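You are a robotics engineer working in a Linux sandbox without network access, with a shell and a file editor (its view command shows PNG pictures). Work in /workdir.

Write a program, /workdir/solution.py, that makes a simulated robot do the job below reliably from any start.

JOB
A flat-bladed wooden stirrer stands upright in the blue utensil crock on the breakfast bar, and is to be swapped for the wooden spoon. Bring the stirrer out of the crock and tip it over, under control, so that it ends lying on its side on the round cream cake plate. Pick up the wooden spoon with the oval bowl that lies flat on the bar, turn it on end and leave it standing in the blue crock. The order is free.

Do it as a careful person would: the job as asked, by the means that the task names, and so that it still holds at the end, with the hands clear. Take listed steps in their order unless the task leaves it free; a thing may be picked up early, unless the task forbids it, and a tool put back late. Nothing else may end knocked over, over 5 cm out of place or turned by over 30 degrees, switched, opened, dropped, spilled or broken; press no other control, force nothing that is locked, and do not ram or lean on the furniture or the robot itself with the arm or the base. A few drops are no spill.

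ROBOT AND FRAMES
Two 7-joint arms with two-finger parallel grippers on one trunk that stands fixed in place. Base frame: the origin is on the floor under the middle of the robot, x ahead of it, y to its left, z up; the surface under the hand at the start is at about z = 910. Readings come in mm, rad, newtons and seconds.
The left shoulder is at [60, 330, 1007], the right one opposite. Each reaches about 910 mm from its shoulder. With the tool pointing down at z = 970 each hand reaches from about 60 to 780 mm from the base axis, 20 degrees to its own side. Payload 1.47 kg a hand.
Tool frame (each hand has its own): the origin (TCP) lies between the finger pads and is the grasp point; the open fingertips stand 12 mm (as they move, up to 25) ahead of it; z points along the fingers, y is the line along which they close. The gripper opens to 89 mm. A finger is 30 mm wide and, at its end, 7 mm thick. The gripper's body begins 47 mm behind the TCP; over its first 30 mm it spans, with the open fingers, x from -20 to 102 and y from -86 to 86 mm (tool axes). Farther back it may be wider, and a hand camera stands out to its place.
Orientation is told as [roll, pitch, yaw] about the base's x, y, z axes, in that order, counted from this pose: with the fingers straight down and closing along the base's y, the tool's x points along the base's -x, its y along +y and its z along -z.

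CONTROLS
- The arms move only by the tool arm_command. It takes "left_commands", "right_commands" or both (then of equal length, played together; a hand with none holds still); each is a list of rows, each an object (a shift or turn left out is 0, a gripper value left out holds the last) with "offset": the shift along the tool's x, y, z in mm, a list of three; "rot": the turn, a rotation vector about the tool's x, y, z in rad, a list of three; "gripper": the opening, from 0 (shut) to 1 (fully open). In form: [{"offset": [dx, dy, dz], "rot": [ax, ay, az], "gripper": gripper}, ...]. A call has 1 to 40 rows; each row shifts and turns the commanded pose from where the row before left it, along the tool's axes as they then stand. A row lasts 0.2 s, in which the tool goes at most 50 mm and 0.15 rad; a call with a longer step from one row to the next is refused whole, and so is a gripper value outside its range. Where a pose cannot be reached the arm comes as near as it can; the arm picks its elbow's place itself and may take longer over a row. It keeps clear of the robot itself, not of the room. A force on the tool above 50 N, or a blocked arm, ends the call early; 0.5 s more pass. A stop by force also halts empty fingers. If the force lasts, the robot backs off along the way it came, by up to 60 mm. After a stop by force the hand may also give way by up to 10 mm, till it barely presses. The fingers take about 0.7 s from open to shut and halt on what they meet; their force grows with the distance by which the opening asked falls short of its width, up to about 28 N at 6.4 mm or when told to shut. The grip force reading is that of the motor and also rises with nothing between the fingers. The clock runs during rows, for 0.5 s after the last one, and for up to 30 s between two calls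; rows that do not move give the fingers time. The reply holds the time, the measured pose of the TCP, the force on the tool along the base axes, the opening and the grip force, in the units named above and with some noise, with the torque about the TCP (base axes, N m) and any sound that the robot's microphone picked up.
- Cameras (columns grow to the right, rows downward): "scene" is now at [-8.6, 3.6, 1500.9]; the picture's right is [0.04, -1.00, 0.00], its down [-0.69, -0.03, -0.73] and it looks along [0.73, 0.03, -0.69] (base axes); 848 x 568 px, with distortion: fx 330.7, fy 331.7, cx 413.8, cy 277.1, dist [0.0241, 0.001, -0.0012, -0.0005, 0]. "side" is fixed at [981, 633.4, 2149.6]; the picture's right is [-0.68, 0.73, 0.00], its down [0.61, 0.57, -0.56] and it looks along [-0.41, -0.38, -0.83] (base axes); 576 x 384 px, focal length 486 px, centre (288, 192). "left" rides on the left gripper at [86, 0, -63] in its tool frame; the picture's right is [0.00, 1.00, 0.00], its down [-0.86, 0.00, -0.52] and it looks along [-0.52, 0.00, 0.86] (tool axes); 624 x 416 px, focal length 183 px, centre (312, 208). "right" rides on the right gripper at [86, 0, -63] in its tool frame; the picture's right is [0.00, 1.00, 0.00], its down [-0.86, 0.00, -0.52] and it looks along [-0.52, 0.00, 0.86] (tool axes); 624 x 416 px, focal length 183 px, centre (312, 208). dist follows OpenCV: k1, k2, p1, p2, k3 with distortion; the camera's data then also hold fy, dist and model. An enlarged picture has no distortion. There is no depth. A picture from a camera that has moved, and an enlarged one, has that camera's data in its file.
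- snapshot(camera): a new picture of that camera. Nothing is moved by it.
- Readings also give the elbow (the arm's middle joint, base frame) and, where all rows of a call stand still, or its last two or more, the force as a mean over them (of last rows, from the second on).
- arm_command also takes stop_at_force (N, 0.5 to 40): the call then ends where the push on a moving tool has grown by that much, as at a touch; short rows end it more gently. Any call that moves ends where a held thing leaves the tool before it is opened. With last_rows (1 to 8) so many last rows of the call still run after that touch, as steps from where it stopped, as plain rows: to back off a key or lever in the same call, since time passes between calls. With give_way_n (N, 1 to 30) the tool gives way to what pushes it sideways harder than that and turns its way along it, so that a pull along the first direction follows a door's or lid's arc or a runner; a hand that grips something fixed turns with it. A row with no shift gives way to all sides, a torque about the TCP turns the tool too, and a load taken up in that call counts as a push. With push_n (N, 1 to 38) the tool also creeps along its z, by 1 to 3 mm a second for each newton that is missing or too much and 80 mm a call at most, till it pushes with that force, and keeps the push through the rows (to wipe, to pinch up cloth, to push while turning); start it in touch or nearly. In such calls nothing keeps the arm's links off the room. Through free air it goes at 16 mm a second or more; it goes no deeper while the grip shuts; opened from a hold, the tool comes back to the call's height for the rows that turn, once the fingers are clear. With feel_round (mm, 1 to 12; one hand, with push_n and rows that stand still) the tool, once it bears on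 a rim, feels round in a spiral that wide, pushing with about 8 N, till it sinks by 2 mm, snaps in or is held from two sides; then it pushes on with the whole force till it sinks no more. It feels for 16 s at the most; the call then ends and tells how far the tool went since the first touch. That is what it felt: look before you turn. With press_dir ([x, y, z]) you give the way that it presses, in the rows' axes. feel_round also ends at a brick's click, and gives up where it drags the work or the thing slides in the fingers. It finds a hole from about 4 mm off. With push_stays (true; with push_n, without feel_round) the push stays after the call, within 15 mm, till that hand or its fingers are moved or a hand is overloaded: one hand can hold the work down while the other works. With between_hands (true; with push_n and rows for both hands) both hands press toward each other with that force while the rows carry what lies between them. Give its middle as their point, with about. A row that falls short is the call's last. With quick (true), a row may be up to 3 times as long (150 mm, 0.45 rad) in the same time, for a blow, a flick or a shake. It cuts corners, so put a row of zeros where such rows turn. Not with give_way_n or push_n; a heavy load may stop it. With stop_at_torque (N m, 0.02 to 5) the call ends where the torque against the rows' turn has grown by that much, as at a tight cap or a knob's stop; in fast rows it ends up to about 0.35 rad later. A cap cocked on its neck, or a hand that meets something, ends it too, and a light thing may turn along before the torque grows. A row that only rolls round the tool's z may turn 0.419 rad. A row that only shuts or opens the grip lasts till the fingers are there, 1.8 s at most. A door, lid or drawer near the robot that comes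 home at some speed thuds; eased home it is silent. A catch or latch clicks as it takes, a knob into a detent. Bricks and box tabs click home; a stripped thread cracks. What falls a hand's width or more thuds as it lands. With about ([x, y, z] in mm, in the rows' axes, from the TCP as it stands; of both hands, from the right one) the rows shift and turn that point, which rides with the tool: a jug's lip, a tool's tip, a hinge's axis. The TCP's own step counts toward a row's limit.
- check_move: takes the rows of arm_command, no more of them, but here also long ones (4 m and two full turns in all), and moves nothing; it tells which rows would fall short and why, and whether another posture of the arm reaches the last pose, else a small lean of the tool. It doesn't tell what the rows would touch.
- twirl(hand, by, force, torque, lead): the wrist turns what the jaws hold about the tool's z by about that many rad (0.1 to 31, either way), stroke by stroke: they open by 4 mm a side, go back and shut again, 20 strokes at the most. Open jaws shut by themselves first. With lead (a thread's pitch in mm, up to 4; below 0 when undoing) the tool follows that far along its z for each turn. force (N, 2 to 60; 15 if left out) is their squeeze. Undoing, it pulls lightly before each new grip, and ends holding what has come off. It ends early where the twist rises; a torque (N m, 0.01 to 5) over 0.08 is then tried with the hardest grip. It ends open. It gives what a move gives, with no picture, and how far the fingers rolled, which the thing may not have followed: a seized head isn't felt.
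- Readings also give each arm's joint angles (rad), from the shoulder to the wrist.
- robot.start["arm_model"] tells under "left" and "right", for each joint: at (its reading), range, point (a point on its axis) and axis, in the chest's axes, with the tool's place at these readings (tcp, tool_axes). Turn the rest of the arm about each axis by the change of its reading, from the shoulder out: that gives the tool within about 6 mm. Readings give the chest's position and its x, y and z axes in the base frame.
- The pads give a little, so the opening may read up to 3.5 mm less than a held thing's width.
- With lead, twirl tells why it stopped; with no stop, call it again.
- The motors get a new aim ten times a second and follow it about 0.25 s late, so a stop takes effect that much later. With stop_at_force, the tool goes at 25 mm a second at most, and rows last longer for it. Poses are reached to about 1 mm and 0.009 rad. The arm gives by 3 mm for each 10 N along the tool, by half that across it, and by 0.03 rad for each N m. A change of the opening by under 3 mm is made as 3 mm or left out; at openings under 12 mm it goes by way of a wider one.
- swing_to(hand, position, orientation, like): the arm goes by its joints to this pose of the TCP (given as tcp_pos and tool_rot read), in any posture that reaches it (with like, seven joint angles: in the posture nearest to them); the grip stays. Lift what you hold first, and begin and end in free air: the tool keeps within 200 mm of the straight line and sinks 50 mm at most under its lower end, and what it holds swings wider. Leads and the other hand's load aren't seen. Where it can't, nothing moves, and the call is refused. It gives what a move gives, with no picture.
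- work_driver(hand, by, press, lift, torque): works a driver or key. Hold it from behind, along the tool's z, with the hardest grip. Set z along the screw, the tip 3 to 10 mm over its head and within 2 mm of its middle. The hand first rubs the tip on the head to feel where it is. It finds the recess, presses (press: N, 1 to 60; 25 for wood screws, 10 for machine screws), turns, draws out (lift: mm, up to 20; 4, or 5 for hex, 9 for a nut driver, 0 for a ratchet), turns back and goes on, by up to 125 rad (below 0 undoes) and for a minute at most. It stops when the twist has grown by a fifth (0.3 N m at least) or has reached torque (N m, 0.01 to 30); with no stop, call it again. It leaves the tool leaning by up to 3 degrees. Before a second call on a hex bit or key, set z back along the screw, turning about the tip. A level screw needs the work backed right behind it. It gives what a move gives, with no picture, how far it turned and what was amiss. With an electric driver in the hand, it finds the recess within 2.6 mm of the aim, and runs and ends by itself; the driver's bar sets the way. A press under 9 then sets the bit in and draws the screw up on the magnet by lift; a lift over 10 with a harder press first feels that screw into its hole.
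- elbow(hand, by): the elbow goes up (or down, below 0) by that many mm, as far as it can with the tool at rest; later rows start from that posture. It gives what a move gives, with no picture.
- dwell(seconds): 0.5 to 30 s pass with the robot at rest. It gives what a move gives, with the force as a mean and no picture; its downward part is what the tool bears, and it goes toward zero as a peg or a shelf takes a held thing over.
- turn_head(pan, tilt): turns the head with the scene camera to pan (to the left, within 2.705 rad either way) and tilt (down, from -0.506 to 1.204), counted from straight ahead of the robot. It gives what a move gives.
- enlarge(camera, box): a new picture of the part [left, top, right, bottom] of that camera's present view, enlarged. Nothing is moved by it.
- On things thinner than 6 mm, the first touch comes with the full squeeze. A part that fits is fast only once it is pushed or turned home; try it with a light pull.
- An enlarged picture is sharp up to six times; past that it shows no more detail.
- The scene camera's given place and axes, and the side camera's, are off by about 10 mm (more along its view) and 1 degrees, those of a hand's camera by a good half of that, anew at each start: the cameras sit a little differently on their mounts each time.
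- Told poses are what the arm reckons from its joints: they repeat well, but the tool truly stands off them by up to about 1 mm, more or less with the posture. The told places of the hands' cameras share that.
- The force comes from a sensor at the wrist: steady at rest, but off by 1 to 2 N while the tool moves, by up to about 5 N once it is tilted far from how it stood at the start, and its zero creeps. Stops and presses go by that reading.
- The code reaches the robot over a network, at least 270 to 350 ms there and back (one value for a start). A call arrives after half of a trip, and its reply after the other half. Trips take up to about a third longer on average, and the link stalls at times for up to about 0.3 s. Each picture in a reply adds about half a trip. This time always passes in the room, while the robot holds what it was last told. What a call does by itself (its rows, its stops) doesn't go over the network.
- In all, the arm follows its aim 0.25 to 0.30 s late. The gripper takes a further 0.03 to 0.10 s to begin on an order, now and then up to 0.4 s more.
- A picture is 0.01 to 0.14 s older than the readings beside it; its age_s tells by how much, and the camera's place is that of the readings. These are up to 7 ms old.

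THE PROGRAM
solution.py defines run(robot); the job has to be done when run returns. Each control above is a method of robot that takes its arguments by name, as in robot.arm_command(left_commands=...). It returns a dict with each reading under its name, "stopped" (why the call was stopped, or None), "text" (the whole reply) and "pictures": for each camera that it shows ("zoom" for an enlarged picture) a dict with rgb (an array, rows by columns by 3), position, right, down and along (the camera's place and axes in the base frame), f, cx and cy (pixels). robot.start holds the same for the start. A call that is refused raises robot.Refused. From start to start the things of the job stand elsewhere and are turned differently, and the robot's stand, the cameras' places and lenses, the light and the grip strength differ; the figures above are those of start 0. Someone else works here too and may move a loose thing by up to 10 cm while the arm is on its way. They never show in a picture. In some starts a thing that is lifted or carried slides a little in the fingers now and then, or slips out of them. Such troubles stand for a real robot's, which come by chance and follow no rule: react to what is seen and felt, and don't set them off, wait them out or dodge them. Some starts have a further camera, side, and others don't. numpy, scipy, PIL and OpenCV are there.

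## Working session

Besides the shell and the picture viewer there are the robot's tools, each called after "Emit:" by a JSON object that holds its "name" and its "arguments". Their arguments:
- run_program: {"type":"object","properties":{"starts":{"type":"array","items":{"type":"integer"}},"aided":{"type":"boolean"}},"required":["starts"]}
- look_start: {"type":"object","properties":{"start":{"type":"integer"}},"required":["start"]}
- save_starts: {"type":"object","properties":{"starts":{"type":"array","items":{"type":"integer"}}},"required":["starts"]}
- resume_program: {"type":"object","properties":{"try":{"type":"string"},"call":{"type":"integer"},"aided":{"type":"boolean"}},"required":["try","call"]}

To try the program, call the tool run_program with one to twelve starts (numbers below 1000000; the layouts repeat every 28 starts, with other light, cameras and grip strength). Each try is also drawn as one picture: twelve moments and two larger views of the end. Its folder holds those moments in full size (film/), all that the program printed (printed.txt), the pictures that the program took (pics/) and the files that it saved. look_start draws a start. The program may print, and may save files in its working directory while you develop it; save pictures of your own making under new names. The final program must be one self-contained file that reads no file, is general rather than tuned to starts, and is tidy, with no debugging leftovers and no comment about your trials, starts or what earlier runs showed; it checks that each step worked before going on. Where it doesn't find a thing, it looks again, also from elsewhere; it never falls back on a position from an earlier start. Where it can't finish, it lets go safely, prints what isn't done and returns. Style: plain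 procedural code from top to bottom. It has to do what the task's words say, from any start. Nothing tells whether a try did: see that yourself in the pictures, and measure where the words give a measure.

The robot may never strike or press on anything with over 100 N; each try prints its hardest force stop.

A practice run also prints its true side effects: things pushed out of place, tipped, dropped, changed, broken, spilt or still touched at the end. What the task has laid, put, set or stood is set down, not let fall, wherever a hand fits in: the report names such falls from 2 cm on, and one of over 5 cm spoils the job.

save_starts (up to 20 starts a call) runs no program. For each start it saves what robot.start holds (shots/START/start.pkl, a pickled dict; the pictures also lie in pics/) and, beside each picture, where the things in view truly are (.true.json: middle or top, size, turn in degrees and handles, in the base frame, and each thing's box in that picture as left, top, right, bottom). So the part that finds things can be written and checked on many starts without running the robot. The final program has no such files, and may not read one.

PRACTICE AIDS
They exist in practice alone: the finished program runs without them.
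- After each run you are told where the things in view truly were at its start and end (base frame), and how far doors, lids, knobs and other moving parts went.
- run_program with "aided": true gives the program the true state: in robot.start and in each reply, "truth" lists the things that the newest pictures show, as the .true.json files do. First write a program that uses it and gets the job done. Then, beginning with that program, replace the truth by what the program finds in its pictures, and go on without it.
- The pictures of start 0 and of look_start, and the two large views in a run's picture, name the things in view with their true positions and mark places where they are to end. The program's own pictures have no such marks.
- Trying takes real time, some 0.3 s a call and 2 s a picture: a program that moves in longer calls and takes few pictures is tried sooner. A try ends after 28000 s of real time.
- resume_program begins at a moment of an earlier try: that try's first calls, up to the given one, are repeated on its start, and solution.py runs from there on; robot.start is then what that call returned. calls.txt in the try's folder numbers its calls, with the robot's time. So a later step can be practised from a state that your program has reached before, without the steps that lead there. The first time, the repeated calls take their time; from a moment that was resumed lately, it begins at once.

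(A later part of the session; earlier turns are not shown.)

Emit:
{"name": "run_program", "arguments": {"starts": [20696,20725,20754,20783,20812,20841,20870,20899,20928,20957,20986,21015]}}

```text
start 20696: the program ran to its end; ended at 201 s after 119 calls; force stops 0; side effects: none; picture: runs/032_start20696/film.png
truly, at the start (base frame, mm): wooden spatula middle [534.0, -1.0, 1068.0], turned -110.0 degrees; cake plate middle [515.0, -295.0, 919.0], turned 180.0 degrees; wooden spoon middle [606.0, 485.0, 918.0], turned -96.0 degrees; utensil crock middle [555.0, 42.0, 990.0], turned 24.0 degrees
truly, at the end (base frame, mm): wooden spatula middle [515.0, -293.0, 933.0], turned 70.0 degrees; cake plate middle [514.0, -295.0, 919.0], turned -180.0 degrees; wooden spoon middle [559.0, 92.0, 1065.0], turned 74.0 degrees; honey pot middle [697.0, -214.0, 975.0], turned 180.0 degrees
truly, parts that move: frother button slides from 0 (shut) to 2 (open) mm: -0 at the start, -0 to -0 on the way, -0 at the end
Done: the stirrer lies on the plate and the spoon stands in the crock.

start 20725: the program ran to its end; ended at 181 s after 109 calls; force stops 0; side effects: none; picture: runs/032_start20725/film.png
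truly, at the start (base frame, mm): wooden spatula middle [547.0, 28.0, 1068.0], turned -93.0 degrees; cake plate middle [444.0, -330.0, 919.0], turned 87.0 degrees; wooden spoon middle [476.0, 451.0, 918.0], turned -118.0 degrees; utensil crock middle [555.0, 75.0, 990.0], turned 41.0 degrees
truly, at the end (base frame, mm): wooden spatula middle [443.0, -327.0, 933.0], turned 61.0 degrees; cake plate middle [444.0, -330.0, 919.0], turned 87.0 degrees; wooden spoon middle [557.0, 124.0, 1068.0], turned 93.0 degrees; honey pot middle [647.0, -263.0, 975.0], turned 180.0 degrees
truly, parts that move: frother button slides from 0 (shut) to 2 (open) mm: -0 at the start, -0 to -0 on the way, -0 at the end
Done: the stirrer lies on the plate and the spoon stands in the crock.

start 20754: the program ran to its end; ended at 199 s after 116 calls; force stops 0; side effects: none; picture: runs/032_start20754/film.png
truly, at the start (base frame, mm): wooden spatula middle [504.0, -7.0, 1068.0], turned 150.0 degrees; cake plate middle [500.0, -328.0, 919.0], turned 93.0 degrees; wooden spoon middle [643.0, 317.0, 918.0], turned -45.0 degrees; utensil crock middle [543.0, -35.0, 990.0], turned -76.0 degrees; honey pot middle [697.0, -264.0, 975.0], turned 180.0 degrees
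truly, at the end (base frame, mm): wooden spatula middle [499.0, -323.0, 933.0], turned 80.0 degrees; cake plate middle [500.0, -328.0, 919.0], turned 93.0 degrees; wooden spoon middle [558.0, 12.0, 1069.0], turned 76.0 degrees; utensil crock middle [543.0, -35.0, 990.0], turned -76.0 degrees; honey pot middle [697.0, -264.0, 975.0], turned 180.0 degrees
Done: the stirrer lies on the plate and the spoon stands in the crock.

start 20783: the program ran to its end; ended at 331 s after 194 calls; force stops 0; side effects: none; picture: runs/032_start20783/film.png
truly, at the start (base frame, mm): wooden spatula middle [465.0, 50.0, 1068.0], turned -32.0 degrees; cake plate middle [456.0, -371.0, 919.0], turned -180.0 degrees; wooden spoon middle [592.0, 311.0, 918.0], turned -53.0 degrees; utensil crock middle [427.0, 80.0, 990.0], turned 102.0 degrees; honey pot middle [647.0, -264.0, 975.0], turned 180.0 degrees
truly, at the end (base frame, mm): wooden spatula middle [456.0, -371.0, 933.0], turned 70.0 degrees; cake plate middle [456.0, -371.0, 919.0], turned -180.0 degrees; wooden spoon middle [439.0, 129.0, 1067.0], turned 76.0 degrees; utensil crock middle [427.0, 80.0, 990.0], turned 102.0 degrees; honey pot middle [647.0, -264.0, 975.0], turned 180.0 degrees; pepper grinder middle [725.0, -241.0, 979.0], turned 180.0 degrees; oil cruet middle [716.0, -178.0, 985.0], turned 180.0 degrees
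Setback: the spoon slipped out of the left hand
Setback: the spoon slipped out of the left hand
Setback: the spoon slipped out of the left hand
Done: the stirrer lies on the plate and the spoon stands in the crock.

start 20812: the program ran to its end; ended at 193 s after 112 calls; force stops 0; side effects: none; picture: runs/032_start20812/film.png
truly, at the start (base frame, mm): wooden spatula middle [437.0, 3.0, 1068.0], turned -29.0 degrees; cake plate middle [465.0, -345.0, 919.0], turned 180.0 degrees; wooden spoon middle [653.0, 493.0, 918.0], turned 103.0 degrees; utensil crock middle [398.0, 31.0, 990.0], turned 105.0 degrees; honey pot middle [647.0, -264.0, 975.0], turned 180.0 degrees; oil cruet middle [716.0, -178.0, 985.0], turned 180.0 degrees
truly, at the end (base frame, mm): wooden spatula middle [465.0, -343.0, 933.0], turned 80.0 degrees; cake plate middle [465.0, -345.0, 919.0], turned 180.0 degrees; wooden spoon middle [422.0, 74.0, 1069.0], turned 60.0 degrees; honey pot middle [647.0, -264.0, 975.0], turned 180.0 degrees; utensil crock middle [398.0, 31.0, 990.0], turned 105.0 degrees
truly, parts that move: frother button slides from 0 (shut) to 2 (open) mm: -0 at the start, -0 to -0 on the way, -0 at the end
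Done: the stirrer lies on the plate and the spoon stands in the crock.

start 20841: the program ran to its end; ended at 188 s after 113 calls; force stops 0; side effects: none; picture: runs/032_start20841/film.png
truly, at the start (base frame, mm): wooden spatula middle [324.0, -39.0, 1068.0], turned -168.0 degrees; cake plate middle [415.0, -395.0, 919.0], turned -180.0 degrees; wooden spoon middle [474.0, 192.0, 918.0], turned -157.0 degrees; utensil crock middle [372.0, -34.0, 990.0], turned -34.0 degrees; honey pot middle [597.0, -313.0, 975.0], turned 180.0 degrees; oil cruet middle [666.0, -227.0, 985.0], turned -180.0 degrees; pepper grinder middle [675.0, -291.0, 979.0], turned -180.0 degrees
truly, at the end (base frame, mm): wooden spatula middle [415.0, -392.0, 933.0], turned 70.0 degrees; cake plate middle [415.0, -395.0, 919.0], turned -180.0 degrees; wooden spoon middle [394.0, 9.0, 1069.0], turned 62.0 degrees; honey pot middle [597.0, -313.0, 975.0], turned 180.0 degrees; utensil crock middle [372.0, -34.0, 990.0], turned -34.0 degrees; pepper grinder middle [675.0, -291.0, 979.0], turned -180.0 degrees; oil cruet middle [666.0, -227.0, 985.0], turned -180.0 degrees
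truly, parts that move: frother button slides from 0 (shut) to 2 (open) mm: -0 at the start, -0 to -0 on the way, -0 at the end
Done: the stirrer lies on the plate and the spoon stands in the crock.

start 20870: the program ran to its end; ended at 195 s after 117 calls; force stops 0; side effects: none; picture: runs/032_start20870/film.png
truly, at the start (base frame, mm): wooden spatula middle [711.0, 38.0, 1068.0], turned -68.0 degrees; cake plate middle [515.0, -345.0, 919.0], turned 180.0 degrees; wooden spoon middle [557.0, 394.0, 918.0], turned -12.0 degrees; honey pot middle [697.0, -264.0, 975.0], turned 180.0 degrees
truly, at the end (base frame, mm): wooden spatula middle [516.0, -345.0, 933.0], turned -70.0 degrees; cake plate middle [515.0, -345.0, 919.0], turned 180.0 degrees; wooden spoon middle [654.0, 101.0, 1061.0], turned 157.0 degrees; honey pot middle [697.0, -264.0, 975.0], turned 180.0 degrees
Done: the stirrer lies on the plate and the spoon stands in the crock.

start 20899: the program ran to its end; ended at 212 s after 120 calls; force stops 0; side effects: none; picture: runs/032_start20899/film.png
truly, at the start (base frame, mm): wooden spatula middle [436.0, 56.0, 1068.0], turned -158.0 degrees; cake plate middle [489.0, -211.0, 919.0], turned -98.0 degrees; wooden spoon middle [771.0, 390.0, 918.0], turned 124.0 degrees; utensil crock middle [482.0, 69.0, 990.0], turned -24.0 degrees; honey pot middle [697.0, -264.0, 975.0], turned 180.0 degrees
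truly, at the end (base frame, mm): wooden spatula middle [488.0, -208.0, 933.0], turned 100.0 degrees; cake plate middle [489.0, -211.0, 919.0], turned -98.0 degrees; wooden spoon middle [446.0, 39.0, 1061.0], turned -142.0 degrees; honey pot middle [697.0, -264.0, 975.0], turned 180.0 degrees; utensil crock middle [482.0, 69.0, 990.0], turned -24.0 degrees
Done: the stirrer lies on the plate and the spoon stands in the crock.

start 20928: the program ran to its end; ended at 187 s after 107 calls; force stops 0; side effects: none; picture: runs/032_start20928/film.png
truly, at the start (base frame, mm): wooden spatula middle [601.0, 65.0, 1068.0], turned -7.0 degrees; cake plate middle [434.0, -236.0, 919.0], turned -2.0 degrees; wooden spoon middle [643.0, 381.0, 918.0], turned 147.0 degrees; utensil crock middle [554.0, 76.0, 990.0], turned 127.0 degrees; honey pot middle [647.0, -264.0, 975.0], turned 180.0 degrees; oil cruet middle [716.0, -178.0, 985.0], turned 180.0 degrees
truly, at the end (base frame, mm): wooden spatula middle [435.0, -230.0, 933.0], turned 70.0 degrees; cake plate middle [434.0, -236.0, 919.0], turned -2.0 degrees; wooden spoon middle [507.0, 60.0, 1068.0], turned -148.0 degrees; honey pot middle [647.0, -264.0, 975.0], turned 180.0 degrees
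Done: the stirrer lies on the plate and the spoon stands in the crock.

start 20957: the program ran to its end; ended at 206 s after 120 calls; force stops 0; side effects: none; picture: runs/032_start20957/film.png
truly, at the start (base frame, mm): wooden spatula middle [367.0, 105.0, 1068.0], turned 140.0 degrees; cake plate middle [438.0, -316.0, 919.0], turned -81.0 degrees; wooden spoon middle [594.0, 463.0, 918.0], turned -49.0 degrees; utensil crock middle [400.0, 71.0, 990.0], turned -86.0 degrees; honey pot middle [647.0, -264.0, 975.0], turned 180.0 degrees; oil cruet middle [716.0, -178.0, 985.0], turned 180.0 degrees; pepper grinder middle [725.0, -241.0, 979.0], turned 180.0 degrees
truly, at the end (base frame, mm): wooden spatula middle [441.0, -308.0, 932.0], turned 72.0 degrees; cake plate middle [438.0, -316.0, 919.0], turned -81.0 degrees; wooden spoon middle [414.0, 118.0, 1069.0], turned 73.0 degrees; honey pot middle [647.0, -264.0, 975.0], turned 180.0 degrees; utensil crock middle [400.0, 71.0, 990.0], turned -86.0 degrees
Done: the stirrer lies on the plate and the spoon stands in the crock.

start 20986: the program ran to its end; ended at 197 s after 116 calls; force stops 0; side effects: none; picture: runs/032_start20986/film.png
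truly, at the start (base frame, mm): wooden spatula middle [770.0, 7.0, 1068.0], turned 58.0 degrees; cake plate middle [497.0, -312.0, 919.0], turned 92.0 degrees; wooden spoon middle [518.0, 358.0, 918.0], turned -11.0 degrees
truly, at the end (base frame, mm): wooden spatula middle [497.0, -313.0, 933.0], turned -60.0 degrees; cake plate middle [497.0, -312.0, 919.0], turned 92.0 degrees; wooden spoon middle [698.0, -5.0, 1066.0], turned 153.0 degrees; honey pot middle [697.0, -264.0, 975.0], turned 180.0 degrees
Done: the stirrer lies on the plate and the spoon stands in the crock.

start 21015: the program ran to its end; ended at 228 s after 137 calls; force stops 0; side effects: none; picture: runs/032_start21015/film.png
truly, at the start (base frame, mm): wooden spatula middle [490.0, 135.0, 1068.0], turned 144.0 degrees; cake plate middle [415.0, -345.0, 919.0], turned 180.0 degrees; wooden spoon middle [501.0, 372.0, 918.0], turned -78.0 degrees; utensil crock middle [525.0, 103.0, 990.0], turned -82.0 degrees
truly, at the end (base frame, mm): wooden spatula middle [417.0, -343.0, 933.0], turned 70.0 degrees; cake plate middle [415.0, -345.0, 919.0], turned 180.0 degrees; wooden spoon middle [522.0, 152.0, 1068.0], turned 94.0 degrees; honey pot middle [597.0, -264.0, 975.0], turned 180.0 degrees; pepper grinder middle [675.0, -241.0, 979.0], turned 180.0 degrees; utensil crock middle [525.0, 103.0, 990.0], turned -82.0 degrees; oil cruet middle [666.0, -178.0, 985.0], turned 180.0 degrees; oil pourer middle [723.0, -350.0, 980.0], turned 136.0 degrees
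truly, parts that move: frother button slides from 0 (shut) to 2 (open) mm: -0 at the start, -0 to -0 on the way, -0 at the end
Setback: the spoon slipped out of the left hand
Done: the stirrer lies on the plate and the spoon stands in the crock.
```

View /workdir/runs/032_start20783/film.png

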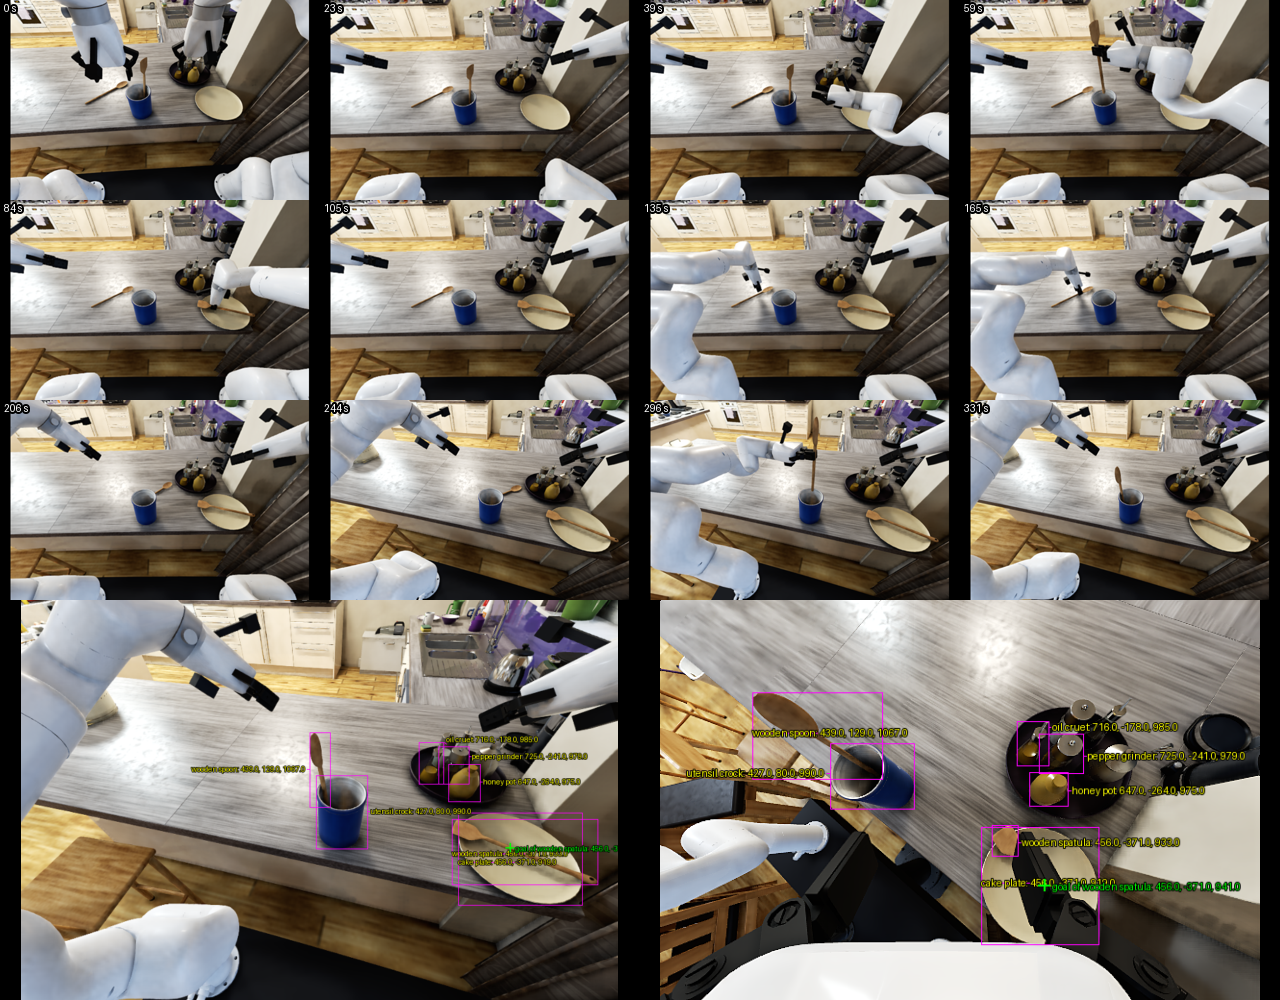

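```bash
cd /workdir && ls runs/032_start20783 runs/032_start20783/film && cat runs/032_start20783/printed.txt && cat runs/032_start20783/calls.txt | cut -c1-160 | sed -n 55,200p
```

```text
runs/032_start20783:
calls.txt
film
film.png
pics
printed.txt
solution.py

runs/032_start20783/film:
00_0s.png
01_23s.png
02_39s.png
03_59s.png
04_84s.png
05_105s.png
06_135s.png
07_165s.png
08_206s.png
09_244s.png
10_296s.png
11_331s.png
Setback: the spoon slipped out of the left hand
Setback: the spoon slipped out of the left hand
Setback: the spoon slipped out of the left hand
Done: the stirrer lies on the plate and the spoon stands in the crock.
55 95.2 s swing_to
56 97.4 s arm_command
57 98.7 s turn_head
58 99.0 s snapshot
59 99.5 s snapshot
60 100.0 s snapshot
61 101.1 s enlarge
62 102.2 s enlarge
63 103.5 s enlarge
64 105.4 s arm_command
65 109.3 s swing_to
66 110.9 s swing_to
67 111.2 s snapshot
68 114.7 s swing_to
69 115.0 s snapshot
70 119.5 s arm_command
71 119.8 s snapshot
72 122.3 s arm_command
73 123.5 s arm_command
74 127.5 s arm_command
75 128.7 s arm_command
76 130.3 s arm_command
77 131.7 s arm_command
78 132.0 s snapshot
79 133.9 s arm_command
80 135.3 s arm_command
81 136.9 s arm_command
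82 139.2 s swing_to
83 140.7 s swing_to
84 142.3 s swing_to
85 144.4 s arm_command
86 145.7 s turn_head
87 146.1 s snapshot
88 146.6 s snapshot
89 147.0 s snapshot
90 148.0 s enlarge
91 149.3 s enlarge
92 150.4 s enlarge
93 152.2 s arm_command
94 155.8 s swing_to
95 157.5 s swing_to
96 157.8 s snapshot
97 162.0 s arm_command
98 162.3 s snapshot
99 165.0 s arm_command
100 166.2 s arm_command
101 170.7 s arm_command
102 171.9 s arm_command
103 173.4 s arm_command
104 174.8 s arm_command
105 175.1 s snapshot
106 177.7 s arm_command
107 178.0 s snapshot
108 186.1 s swing_to
109 187.8 s swing_to
110 190.0 s swing_to
111 192.6 s arm_command
112 193.9 s turn_head
113 194.2 s snapshot
114 194.8 s snapshot
115 195.2 s snapshot
116 196.6 s enlarge
117 198.3 s enlarge
118 199.6 s enlarge
119 201.7 s arm_command
120 205.9 s swing_to
121 208.2 s swing_to
122 209.8 s swing_to
123 210.0 s snapshot
124 214.6 s arm_command
125 214.9 s snapshot
126 218.3 s arm_command
127 219.5 s arm_command
128 223.4 s arm_command
129 224.6 s arm_command
130 226.3 s arm_command
131 227.7 s arm_command
132 228.0 s snapshot
133 230.2 s arm_command
134 231.6 s arm_command
135 233.2 s arm_command
136 234.9 s swing_to
137 236.6 s swing_to
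138 238.1 s swing_to
139 239.5 s arm_command
140 241.8 s swing_to
141 243.2 s turn_head
142 243.6 s snapshot
143 244.1 s snapshot
144 244.5 s snapshot
145 245.7 s enlarge
146 247.5 s enlarge
147 249.1 s enlarge
148 251.0 s arm_command
149 256.1 s swing_to
150 257.7 s swing_to
151 260.0 s swing_to
152 260.2 s snapshot
153 265.4 s arm_command
154 265.7 s snapshot
155 268.4 s arm_command
156 269.6 s arm_command
157 273.5 s arm_command
158 274.7 s arm_command
159 276.3 s arm_command
160 277.7 s arm_command
161 278.0 s snapshot
162 280.7 s arm_command
163 281.0 s snapshot
164 288.2 s swing_to
165 289.9 s swing_to
166 291.0 s swing_to
167 292.2 s swing_to
168 293.4 s swing_to
169 294.5 s swing_to
170 294.8 s snapshot
171 295.5 s snapshot
172 296.0 s snapshot
173 297.8 s arm_command
174 298.1 s snapshot
175 298.8 s snapshot
176 299.2 s snapshot
177 307.1 s arm_command
178 311.0 s arm_command
179 311.3 s snapshot
180 311.8 s snapshot
181 313.4 s arm_command
182 314.6 s arm_command
183 315.8 s arm_command
184 317.0 s arm_command
185 319.6 s arm_command
186 321.8 s swing_to
187 323.8 s swing_to
188 325.3 s arm_command
189 326.6 s turn_head
190 326.9 s snapshot
191 327.4 s snapshot
192 327.8 s snapshot
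193 329.1 s enlarge
194 330.6 s enlarge
```

```bash
cd /workdir && python3 - <<'E'
from PIL import Image, ImageDraw
import glob,re
ds=sorted(glob.glob('runs/032_start*'))
W,H=480,322
M=Image.new('RGB',(W*4,H*3))
for i,d in enumerate(ds):
    f=sorted(glob.glob(d+'/film/*.png'))[-1]
    im=Image.open(f).convert('RGB').resize((W,H))
    ImageDraw.Draw(im).text((4,4),d[-5:],fill=(255,0,0))
    M.paste(im,((i%4)*W,(i//4)*H))
M.save('montage_032.png')
E
grep -n "#" solution.py | head -60; sed -n 1,40p solution.py
```

```text
16:TRAY_RIM, TRAY_TOP, TRAY_RADIUS = 937.0, 1060.0, 151.0  # the tray of cruets and grinders
17:TRAY_FROM_CORNER = np.array([425.0, 215.0])             # from the bar's front right corner
18:CURTAIN_GAP, PILLAR_BACK = 70.0, 255.0                  # curtain beyond the bar's end, pillar behind its front edge
19:REAR_LIMIT = -230.0                                     # the arms keep out of the unseen room behind the robot
21:GRIP_STANDING, GRIP_LYING = 200.0, 192.0                # from the end of the handle
24:WRIST_SINK = 38.0                                       # in one swing, beyond what the TCP sinks
27:# Half width and half thickness at each distance from the end of the handle.
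57:# ---------------------------------------------------------------- geometry
138:# ---------------------------------------------------------------- seeing
173:    # Where the red is burnt out, the yellowness stands in for it.
282:# ---------------------------------------------------------------- the arms and what is in their way
406:# ---------------------------------------------------------------- moving
561:# ---------------------------------------------------------------- finding the things
728:# ---------------------------------------------------------------- the steps of the job
868:    # The fingers of a leaning hand get further down once they are nearly shut.
1035:    # Until the bar has been seen, the arms keep above everything that may stand on it.
"""Swap the wooden stirrer in the blue crock for the wooden spoon, and lay the stirrer on the cake plate.

Lengths are in mm. A pose is a 4 x 4 matrix. A utensil's own frame has its origin at the end of the
handle, x along the handle towards the head, y across the head and z through the head's face.
"""
import warnings
from contextlib import suppress

import cv2
import numpy as np
from scipy.spatial.transform import Rotation

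BAR_Z = 910.0
CROCK_FLOOR, CROCK_TOP, CROCK_RADIUS = 918.0, 1070.0, 62.0
PLATE_TOP, PLATE_RADIUS = 929.0, 130.0
TRAY_RIM, TRAY_TOP, TRAY_RADIUS = 937.0, 1060.0, 151.0  # the tray of cruets and grinders
TRAY_FROM_CORNER = np.array([425.0, 215.0])             # from the bar's front right corner
CURTAIN_GAP, PILLAR_BACK = 70.0, 255.0                  # curtain beyond the bar's end, pillar behind its front edge
REAR_LIMIT = -230.0                                     # the arms keep out of the unseen room behind the robot
LENGTH, HANDLE_RADIUS = 298.0, 5.5
GRIP_STANDING, GRIP_LYING = 200.0, 192.0                # from the end of the handle
FULL_OPENING, PARK_Z = 88.8, 1285.0
SWING_STEP = np.array([0.5, 0.5, 0.6, 0.5, 0.9, 0.8, 1.1])
WRIST_SINK = 38.0                                       # in one swing, beyond what the TCP sinks
FORBIDDEN = 100.0

# Half width and half thickness at each distance from the end of the handle.
SHAPE = {
    'stirrer': np.array([[0, 2, 2], [3, 5.5, 5.5], [222, 5.5, 5.5], [232, 12.3, 4], [240, 19.8, 3], [248, 26.3, 2.5],
                         [256, 28.7, 2], [293, 28.5, 2], [295.5, 23, 2], [297, 16, 2], [298, 6, 2]]),
    'spoon': np.array([[0, 2, 2], [3, 5.5, 5.5], [213, 5.5, 5.5], [220, 11.5, 5.5], [228, 17.5, 6], [236, 21, 7],
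                       [244, 23, 8], [256, 23.8, 8], [268, 23.2, 8], [276, 21.5, 7], [284, 19, 6], [292, 14, 5],
                       [296, 9.5, 3], [298, 4, 2]]),
}

EX, EY, UP = np.eye(3)
TOOL_DOWN = np.diag([-1.0, 1.0, -1.0])
RANDOM = np.random.default_rng(1)
```

View /workdir/montage_032.png

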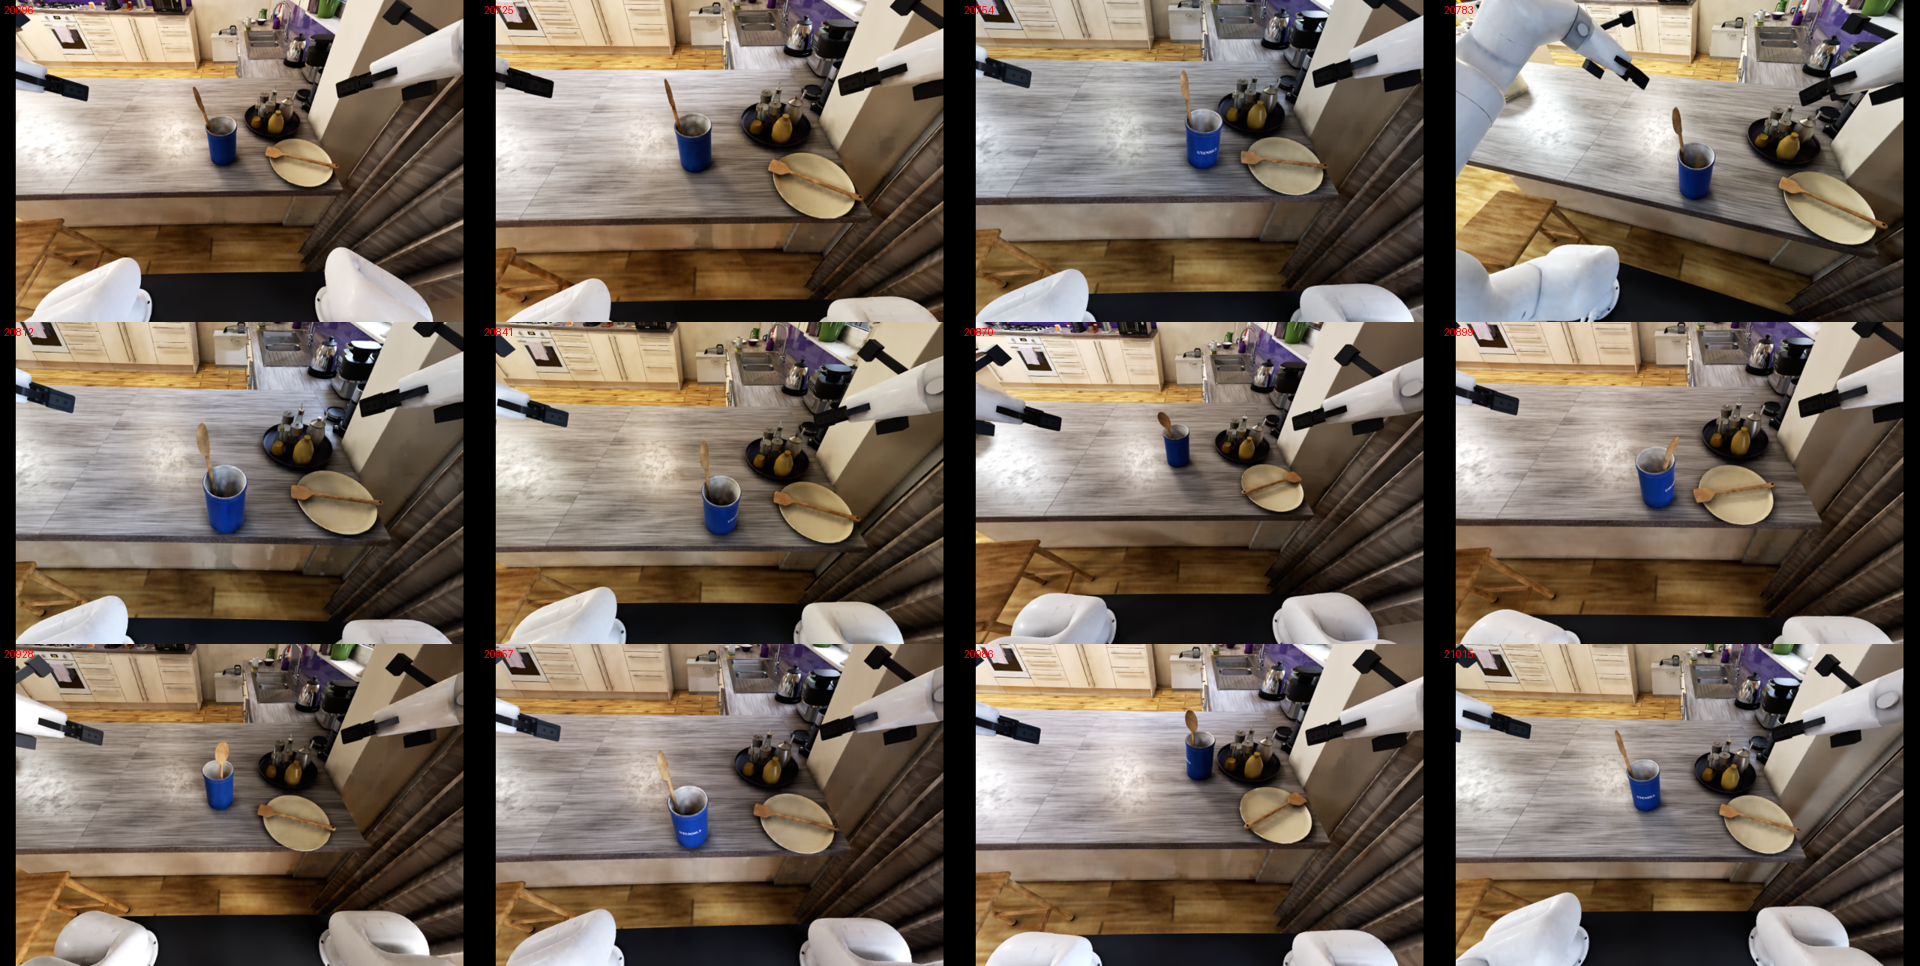

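```bash
cd /workdir && cmp solution.py solution_031.py && echo same && for s in 21044 21073 21102 21131; do echo $s $((s%28)); ls -d runs/*start$s 2>/dev/null; done
```

```text
same
21044 16
21073 17
21102 18
21131 19
```

Emit:
{"name": "run_program", "arguments": {"starts": [21044,21073,21102,21131]}}

```text
start 21044: the program ran to its end; ended at 195 s after 117 calls; force stops 0; side effects: none; picture: runs/033_start21044/film.png
truly, at the start (base frame, mm): wooden spatula middle [752.0, 128.0, 1068.0], turned -52.0 degrees; cake plate middle [465.0, -345.0, 919.0], turned 180.0 degrees; wooden spoon middle [485.0, 304.0, 918.0], turned 162.0 degrees
truly, at the end (base frame, mm): wooden spatula middle [469.0, -335.0, 932.0], turned 71.0 degrees; cake plate middle [465.0, -345.0, 919.0], turned 180.0 degrees; wooden spoon middle [687.0, 143.0, 1061.0], turned -143.0 degrees; honey pot middle [647.0, -264.0, 975.0], turned 180.0 degrees
Done: the stirrer lies on the plate and the spoon stands in the crock.

start 21073: the program ran to its end; ended at 211 s after 118 calls; force stops 0; side effects: none; picture: runs/033_start21073/film.png
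truly, at the start (base frame, mm): wooden spatula middle [704.0, -57.0, 1068.0], turned -53.0 degrees; cake plate middle [465.0, -395.0, 919.0], turned 180.0 degrees; wooden spoon middle [716.0, 172.0, 918.0], turned 166.0 degrees; honey pot middle [647.0, -314.0, 975.0], turned 180.0 degrees; utensil crock middle [679.0, -16.0, 990.0], turned 81.0 degrees
truly, at the end (base frame, mm): wooden spatula middle [463.0, -392.0, 933.0], turned 80.0 degrees; cake plate middle [465.0, -395.0, 919.0], turned -180.0 degrees; wooden spoon middle [636.0, -37.0, 1062.0], turned -150.0 degrees; honey pot middle [647.0, -314.0, 975.0], turned 180.0 degrees
truly, parts that move: frother button slides from 0 (shut) to 2 (open) mm: -0 at the start, -0 to -0 on the way, -0 at the end
Done: the stirrer lies on the plate and the spoon stands in the crock.

start 21102: the program ran to its end; ended at 211 s after 126 calls; force stops 0; side effects: none; picture: runs/033_start21102/film.png
truly, at the start (base frame, mm): wooden spatula middle [507.0, -5.0, 1068.0], turned 65.0 degrees; cake plate middle [415.0, -395.0, 919.0], turned 180.0 degrees; wooden spoon middle [427.0, 287.0, 918.0], turned -158.0 degrees; utensil crock middle [482.0, -46.0, 990.0], turned -161.0 degrees; honey pot middle [597.0, -314.0, 975.0], turned 180.0 degrees
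truly, at the end (base frame, mm): wooden spatula middle [415.0, -398.0, 933.0], turned -120.0 degrees; cake plate middle [415.0, -395.0, 919.0], turned 180.0 degrees; wooden spoon middle [495.0, 2.0, 1068.0], turned 82.0 degrees; pot of utensils top [482.0, -46.0, 920.0], turned -161.0 degrees; utensil crock middle [482.0, -46.0, 990.0], turned -161.0 degrees; honey pot middle [597.0, -314.0, 975.0], turned 180.0 degrees; oil cruet middle [666.0, -228.0, 985.0], turned 180.0 degrees; pepper grinder middle [675.0, -291.0, 979.0], turned 180.0 degrees; salt grinder middle [756.0, -272.0, 979.0], turned 180.0 degrees
truly, parts that move: frother button slides from 0 (shut) to 2 (open) mm: -0 at the start, -0 to -0 on the way, -0 at the end
Setback: the plate was not found
Done: the stirrer lies on the plate and the spoon stands in the crock.

start 21131: the program ran to its end; ended at 200 s after 118 calls; force stops 0; side effects: none; picture: runs/033_start21131/film.png
truly, at the start (base frame, mm): wooden spatula middle [616.0, 127.0, 1068.0], turned 175.0 degrees; cake plate middle [386.0, -291.0, 919.0], turned -174.0 degrees; wooden spoon middle [389.0, 141.0, 918.0], turned -17.0 degrees; honey pot middle [597.0, -264.0, 975.0], turned 180.0 degrees; oil cruet middle [666.0, -178.0, 985.0], turned 180.0 degrees; pepper grinder middle [675.0, -241.0, 979.0], turned 180.0 degrees; utensil crock middle [663.0, 118.0, 990.0], turned -51.0 degrees
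truly, at the end (base frame, mm): wooden spatula middle [388.0, -288.0, 933.0], turned 50.0 degrees; cake plate middle [386.0, -291.0, 919.0], turned -174.0 degrees; wooden spoon middle [617.0, 136.0, 1068.0], turned 159.0 degrees; honey pot middle [597.0, -264.0, 975.0], turned 180.0 degrees; pepper grinder middle [675.0, -241.0, 979.0], turned 180.0 degrees; oil cruet middle [666.0, -178.0, 985.0], turned 180.0 degrees; oil pourer middle [723.0, -350.0, 980.0], turned 136.0 degrees
Done: the stirrer lies on the plate and the spoon stands in the crock.
```

View /workdir/runs/033_start21102/film.png

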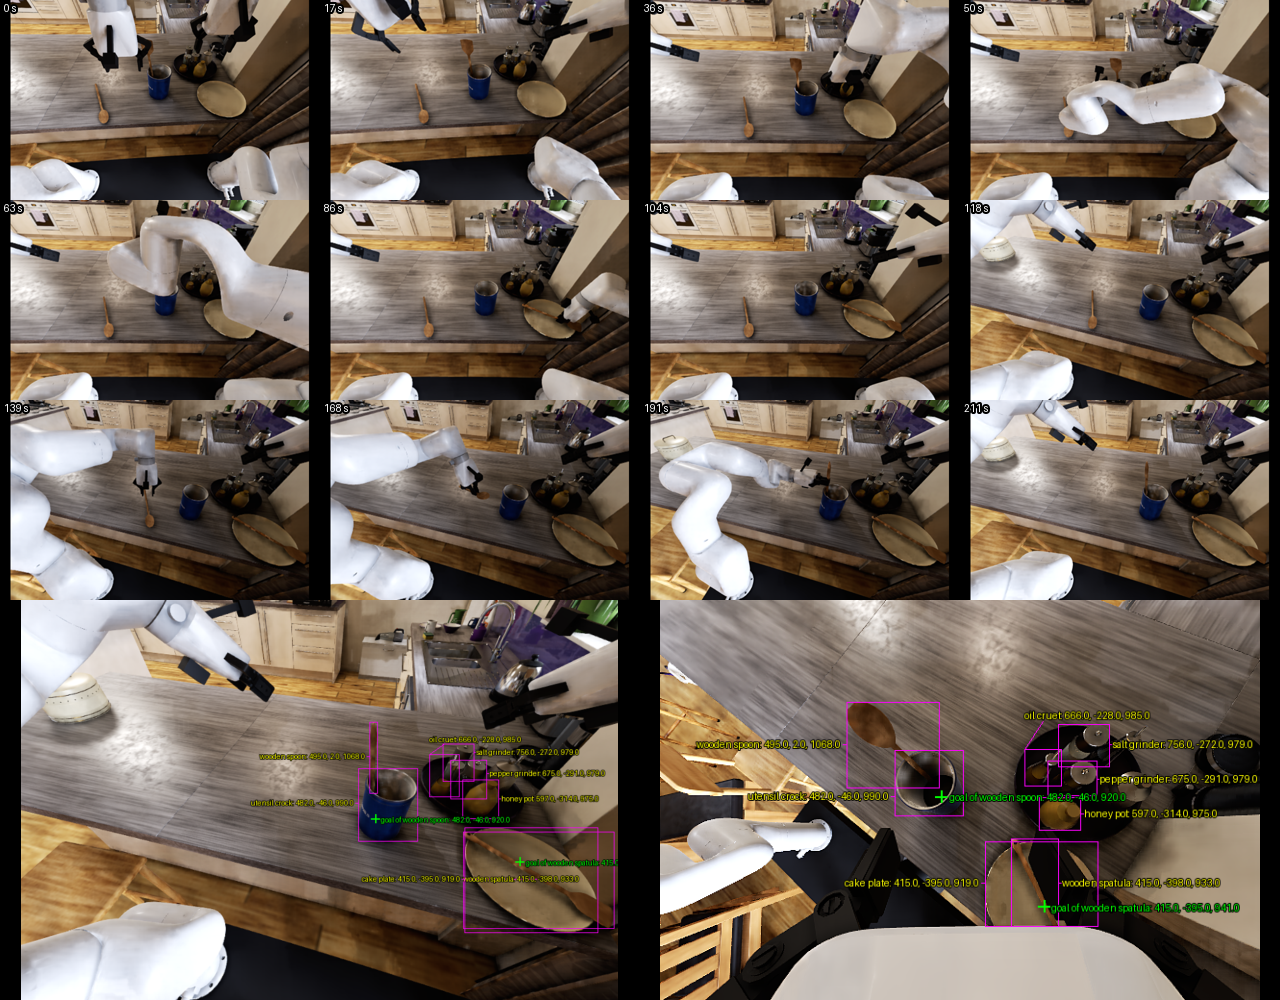

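```bash
cd /workdir && python3 - <<'E'
from PIL import Image, ImageDraw
import glob
ds=sorted(glob.glob('runs/033_start*'))
W,H=640,429
M=Image.new('RGB',(W*2,H*2))
for i,d in enumerate(ds):
    f=sorted(glob.glob(d+'/film/*.png'))[-1]
    im=Image.open(f).convert('RGB').resize((W,H))
    ImageDraw.Draw(im).text((4,4),d[-5:],fill=(255,0,0))
    M.paste(im,((i%2)*W,(i//2)*H))
M.save('montage_033.png')
E
head -40 runs/033_start21102/calls.txt; ls runs/033_start21102/pics | head -40; grep -H Setback runs/03[123]_*/printed.txt; for d in runs/03[123]_*; do cmp -s $d/solution.py solution.py || echo differs $d; done
```

```text
1 1.4 s arm_command
2 2.5 s arm_command
3 4.8 s swing_to
4 6.3 s swing_to
5 7.7 s swing_to
6 9.1 s swing_to
7 10.4 s swing_to
8 11.7 s swing_to
9 13.0 s swing_to
10 14.3 s swing_to
11 14.7 s snapshot
12 17.5 s swing_to
13 19.2 s swing_to
14 20.5 s swing_to
15 21.8 s swing_to
16 22.1 s snapshot
17 23.9 s turn_head
18 24.2 s snapshot
19 24.8 s snapshot
20 25.3 s snapshot
21 26.6 s enlarge
22 27.9 s enlarge
23 29.7 s arm_command
24 34.3 s swing_to
25 36.0 s swing_to
26 38.1 s swing_to
27 39.4 s swing_to
28 40.7 s swing_to
29 42.0 s swing_to
30 43.4 s swing_to
31 43.7 s snapshot
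32 44.2 s snapshot
33 44.8 s snapshot
34 50.0 s arm_command
35 50.3 s snapshot
36 50.8 s snapshot
37 51.4 s snapshot
38 55.1 s arm_command
39 56.5 s arm_command
40 58.0 s arm_command
000_left.json
000_left.png
000_right.json
000_right.png
000_scene.json
000_scene.png
000_side.json
000_side.png
013_right.json
013_right.png
019_left.json
019_left.png
022_scene.json
022_scene.png
023_left.json
023_left.png
024_right.json
024_right.png
025_zoom.json
025_zoom.png
026_zoom.json
026_zoom.png
038_right.json
038_right.png
039_scene.json
039_scene.png
040_left.json
040_left.png
043_right.json
043_right.png
044_scene.json
044_scene.png
045_left.json
045_left.png
050_right.json
050_right.png
053_right.json
053_right.png
058_right.json
058_right.png
runs/031_start20406/printed.txt:Setback: the spoon slipped out of the left hand
runs/031_start20435/printed.txt:Setback: the spoon slipped out of the left hand
runs/032_start20783/printed.txt:Setback: the spoon slipped out of the left hand
runs/032_start20783/printed.txt:Setback: the spoon slipped out of the left hand
runs/032_start20783/printed.txt:Setback: the spoon slipped out of the left hand
runs/032_start21015/printed.txt:Setback: the spoon slipped out of the left hand
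runs/033_start21102/printed.txt:Setback: the plate was not found
```

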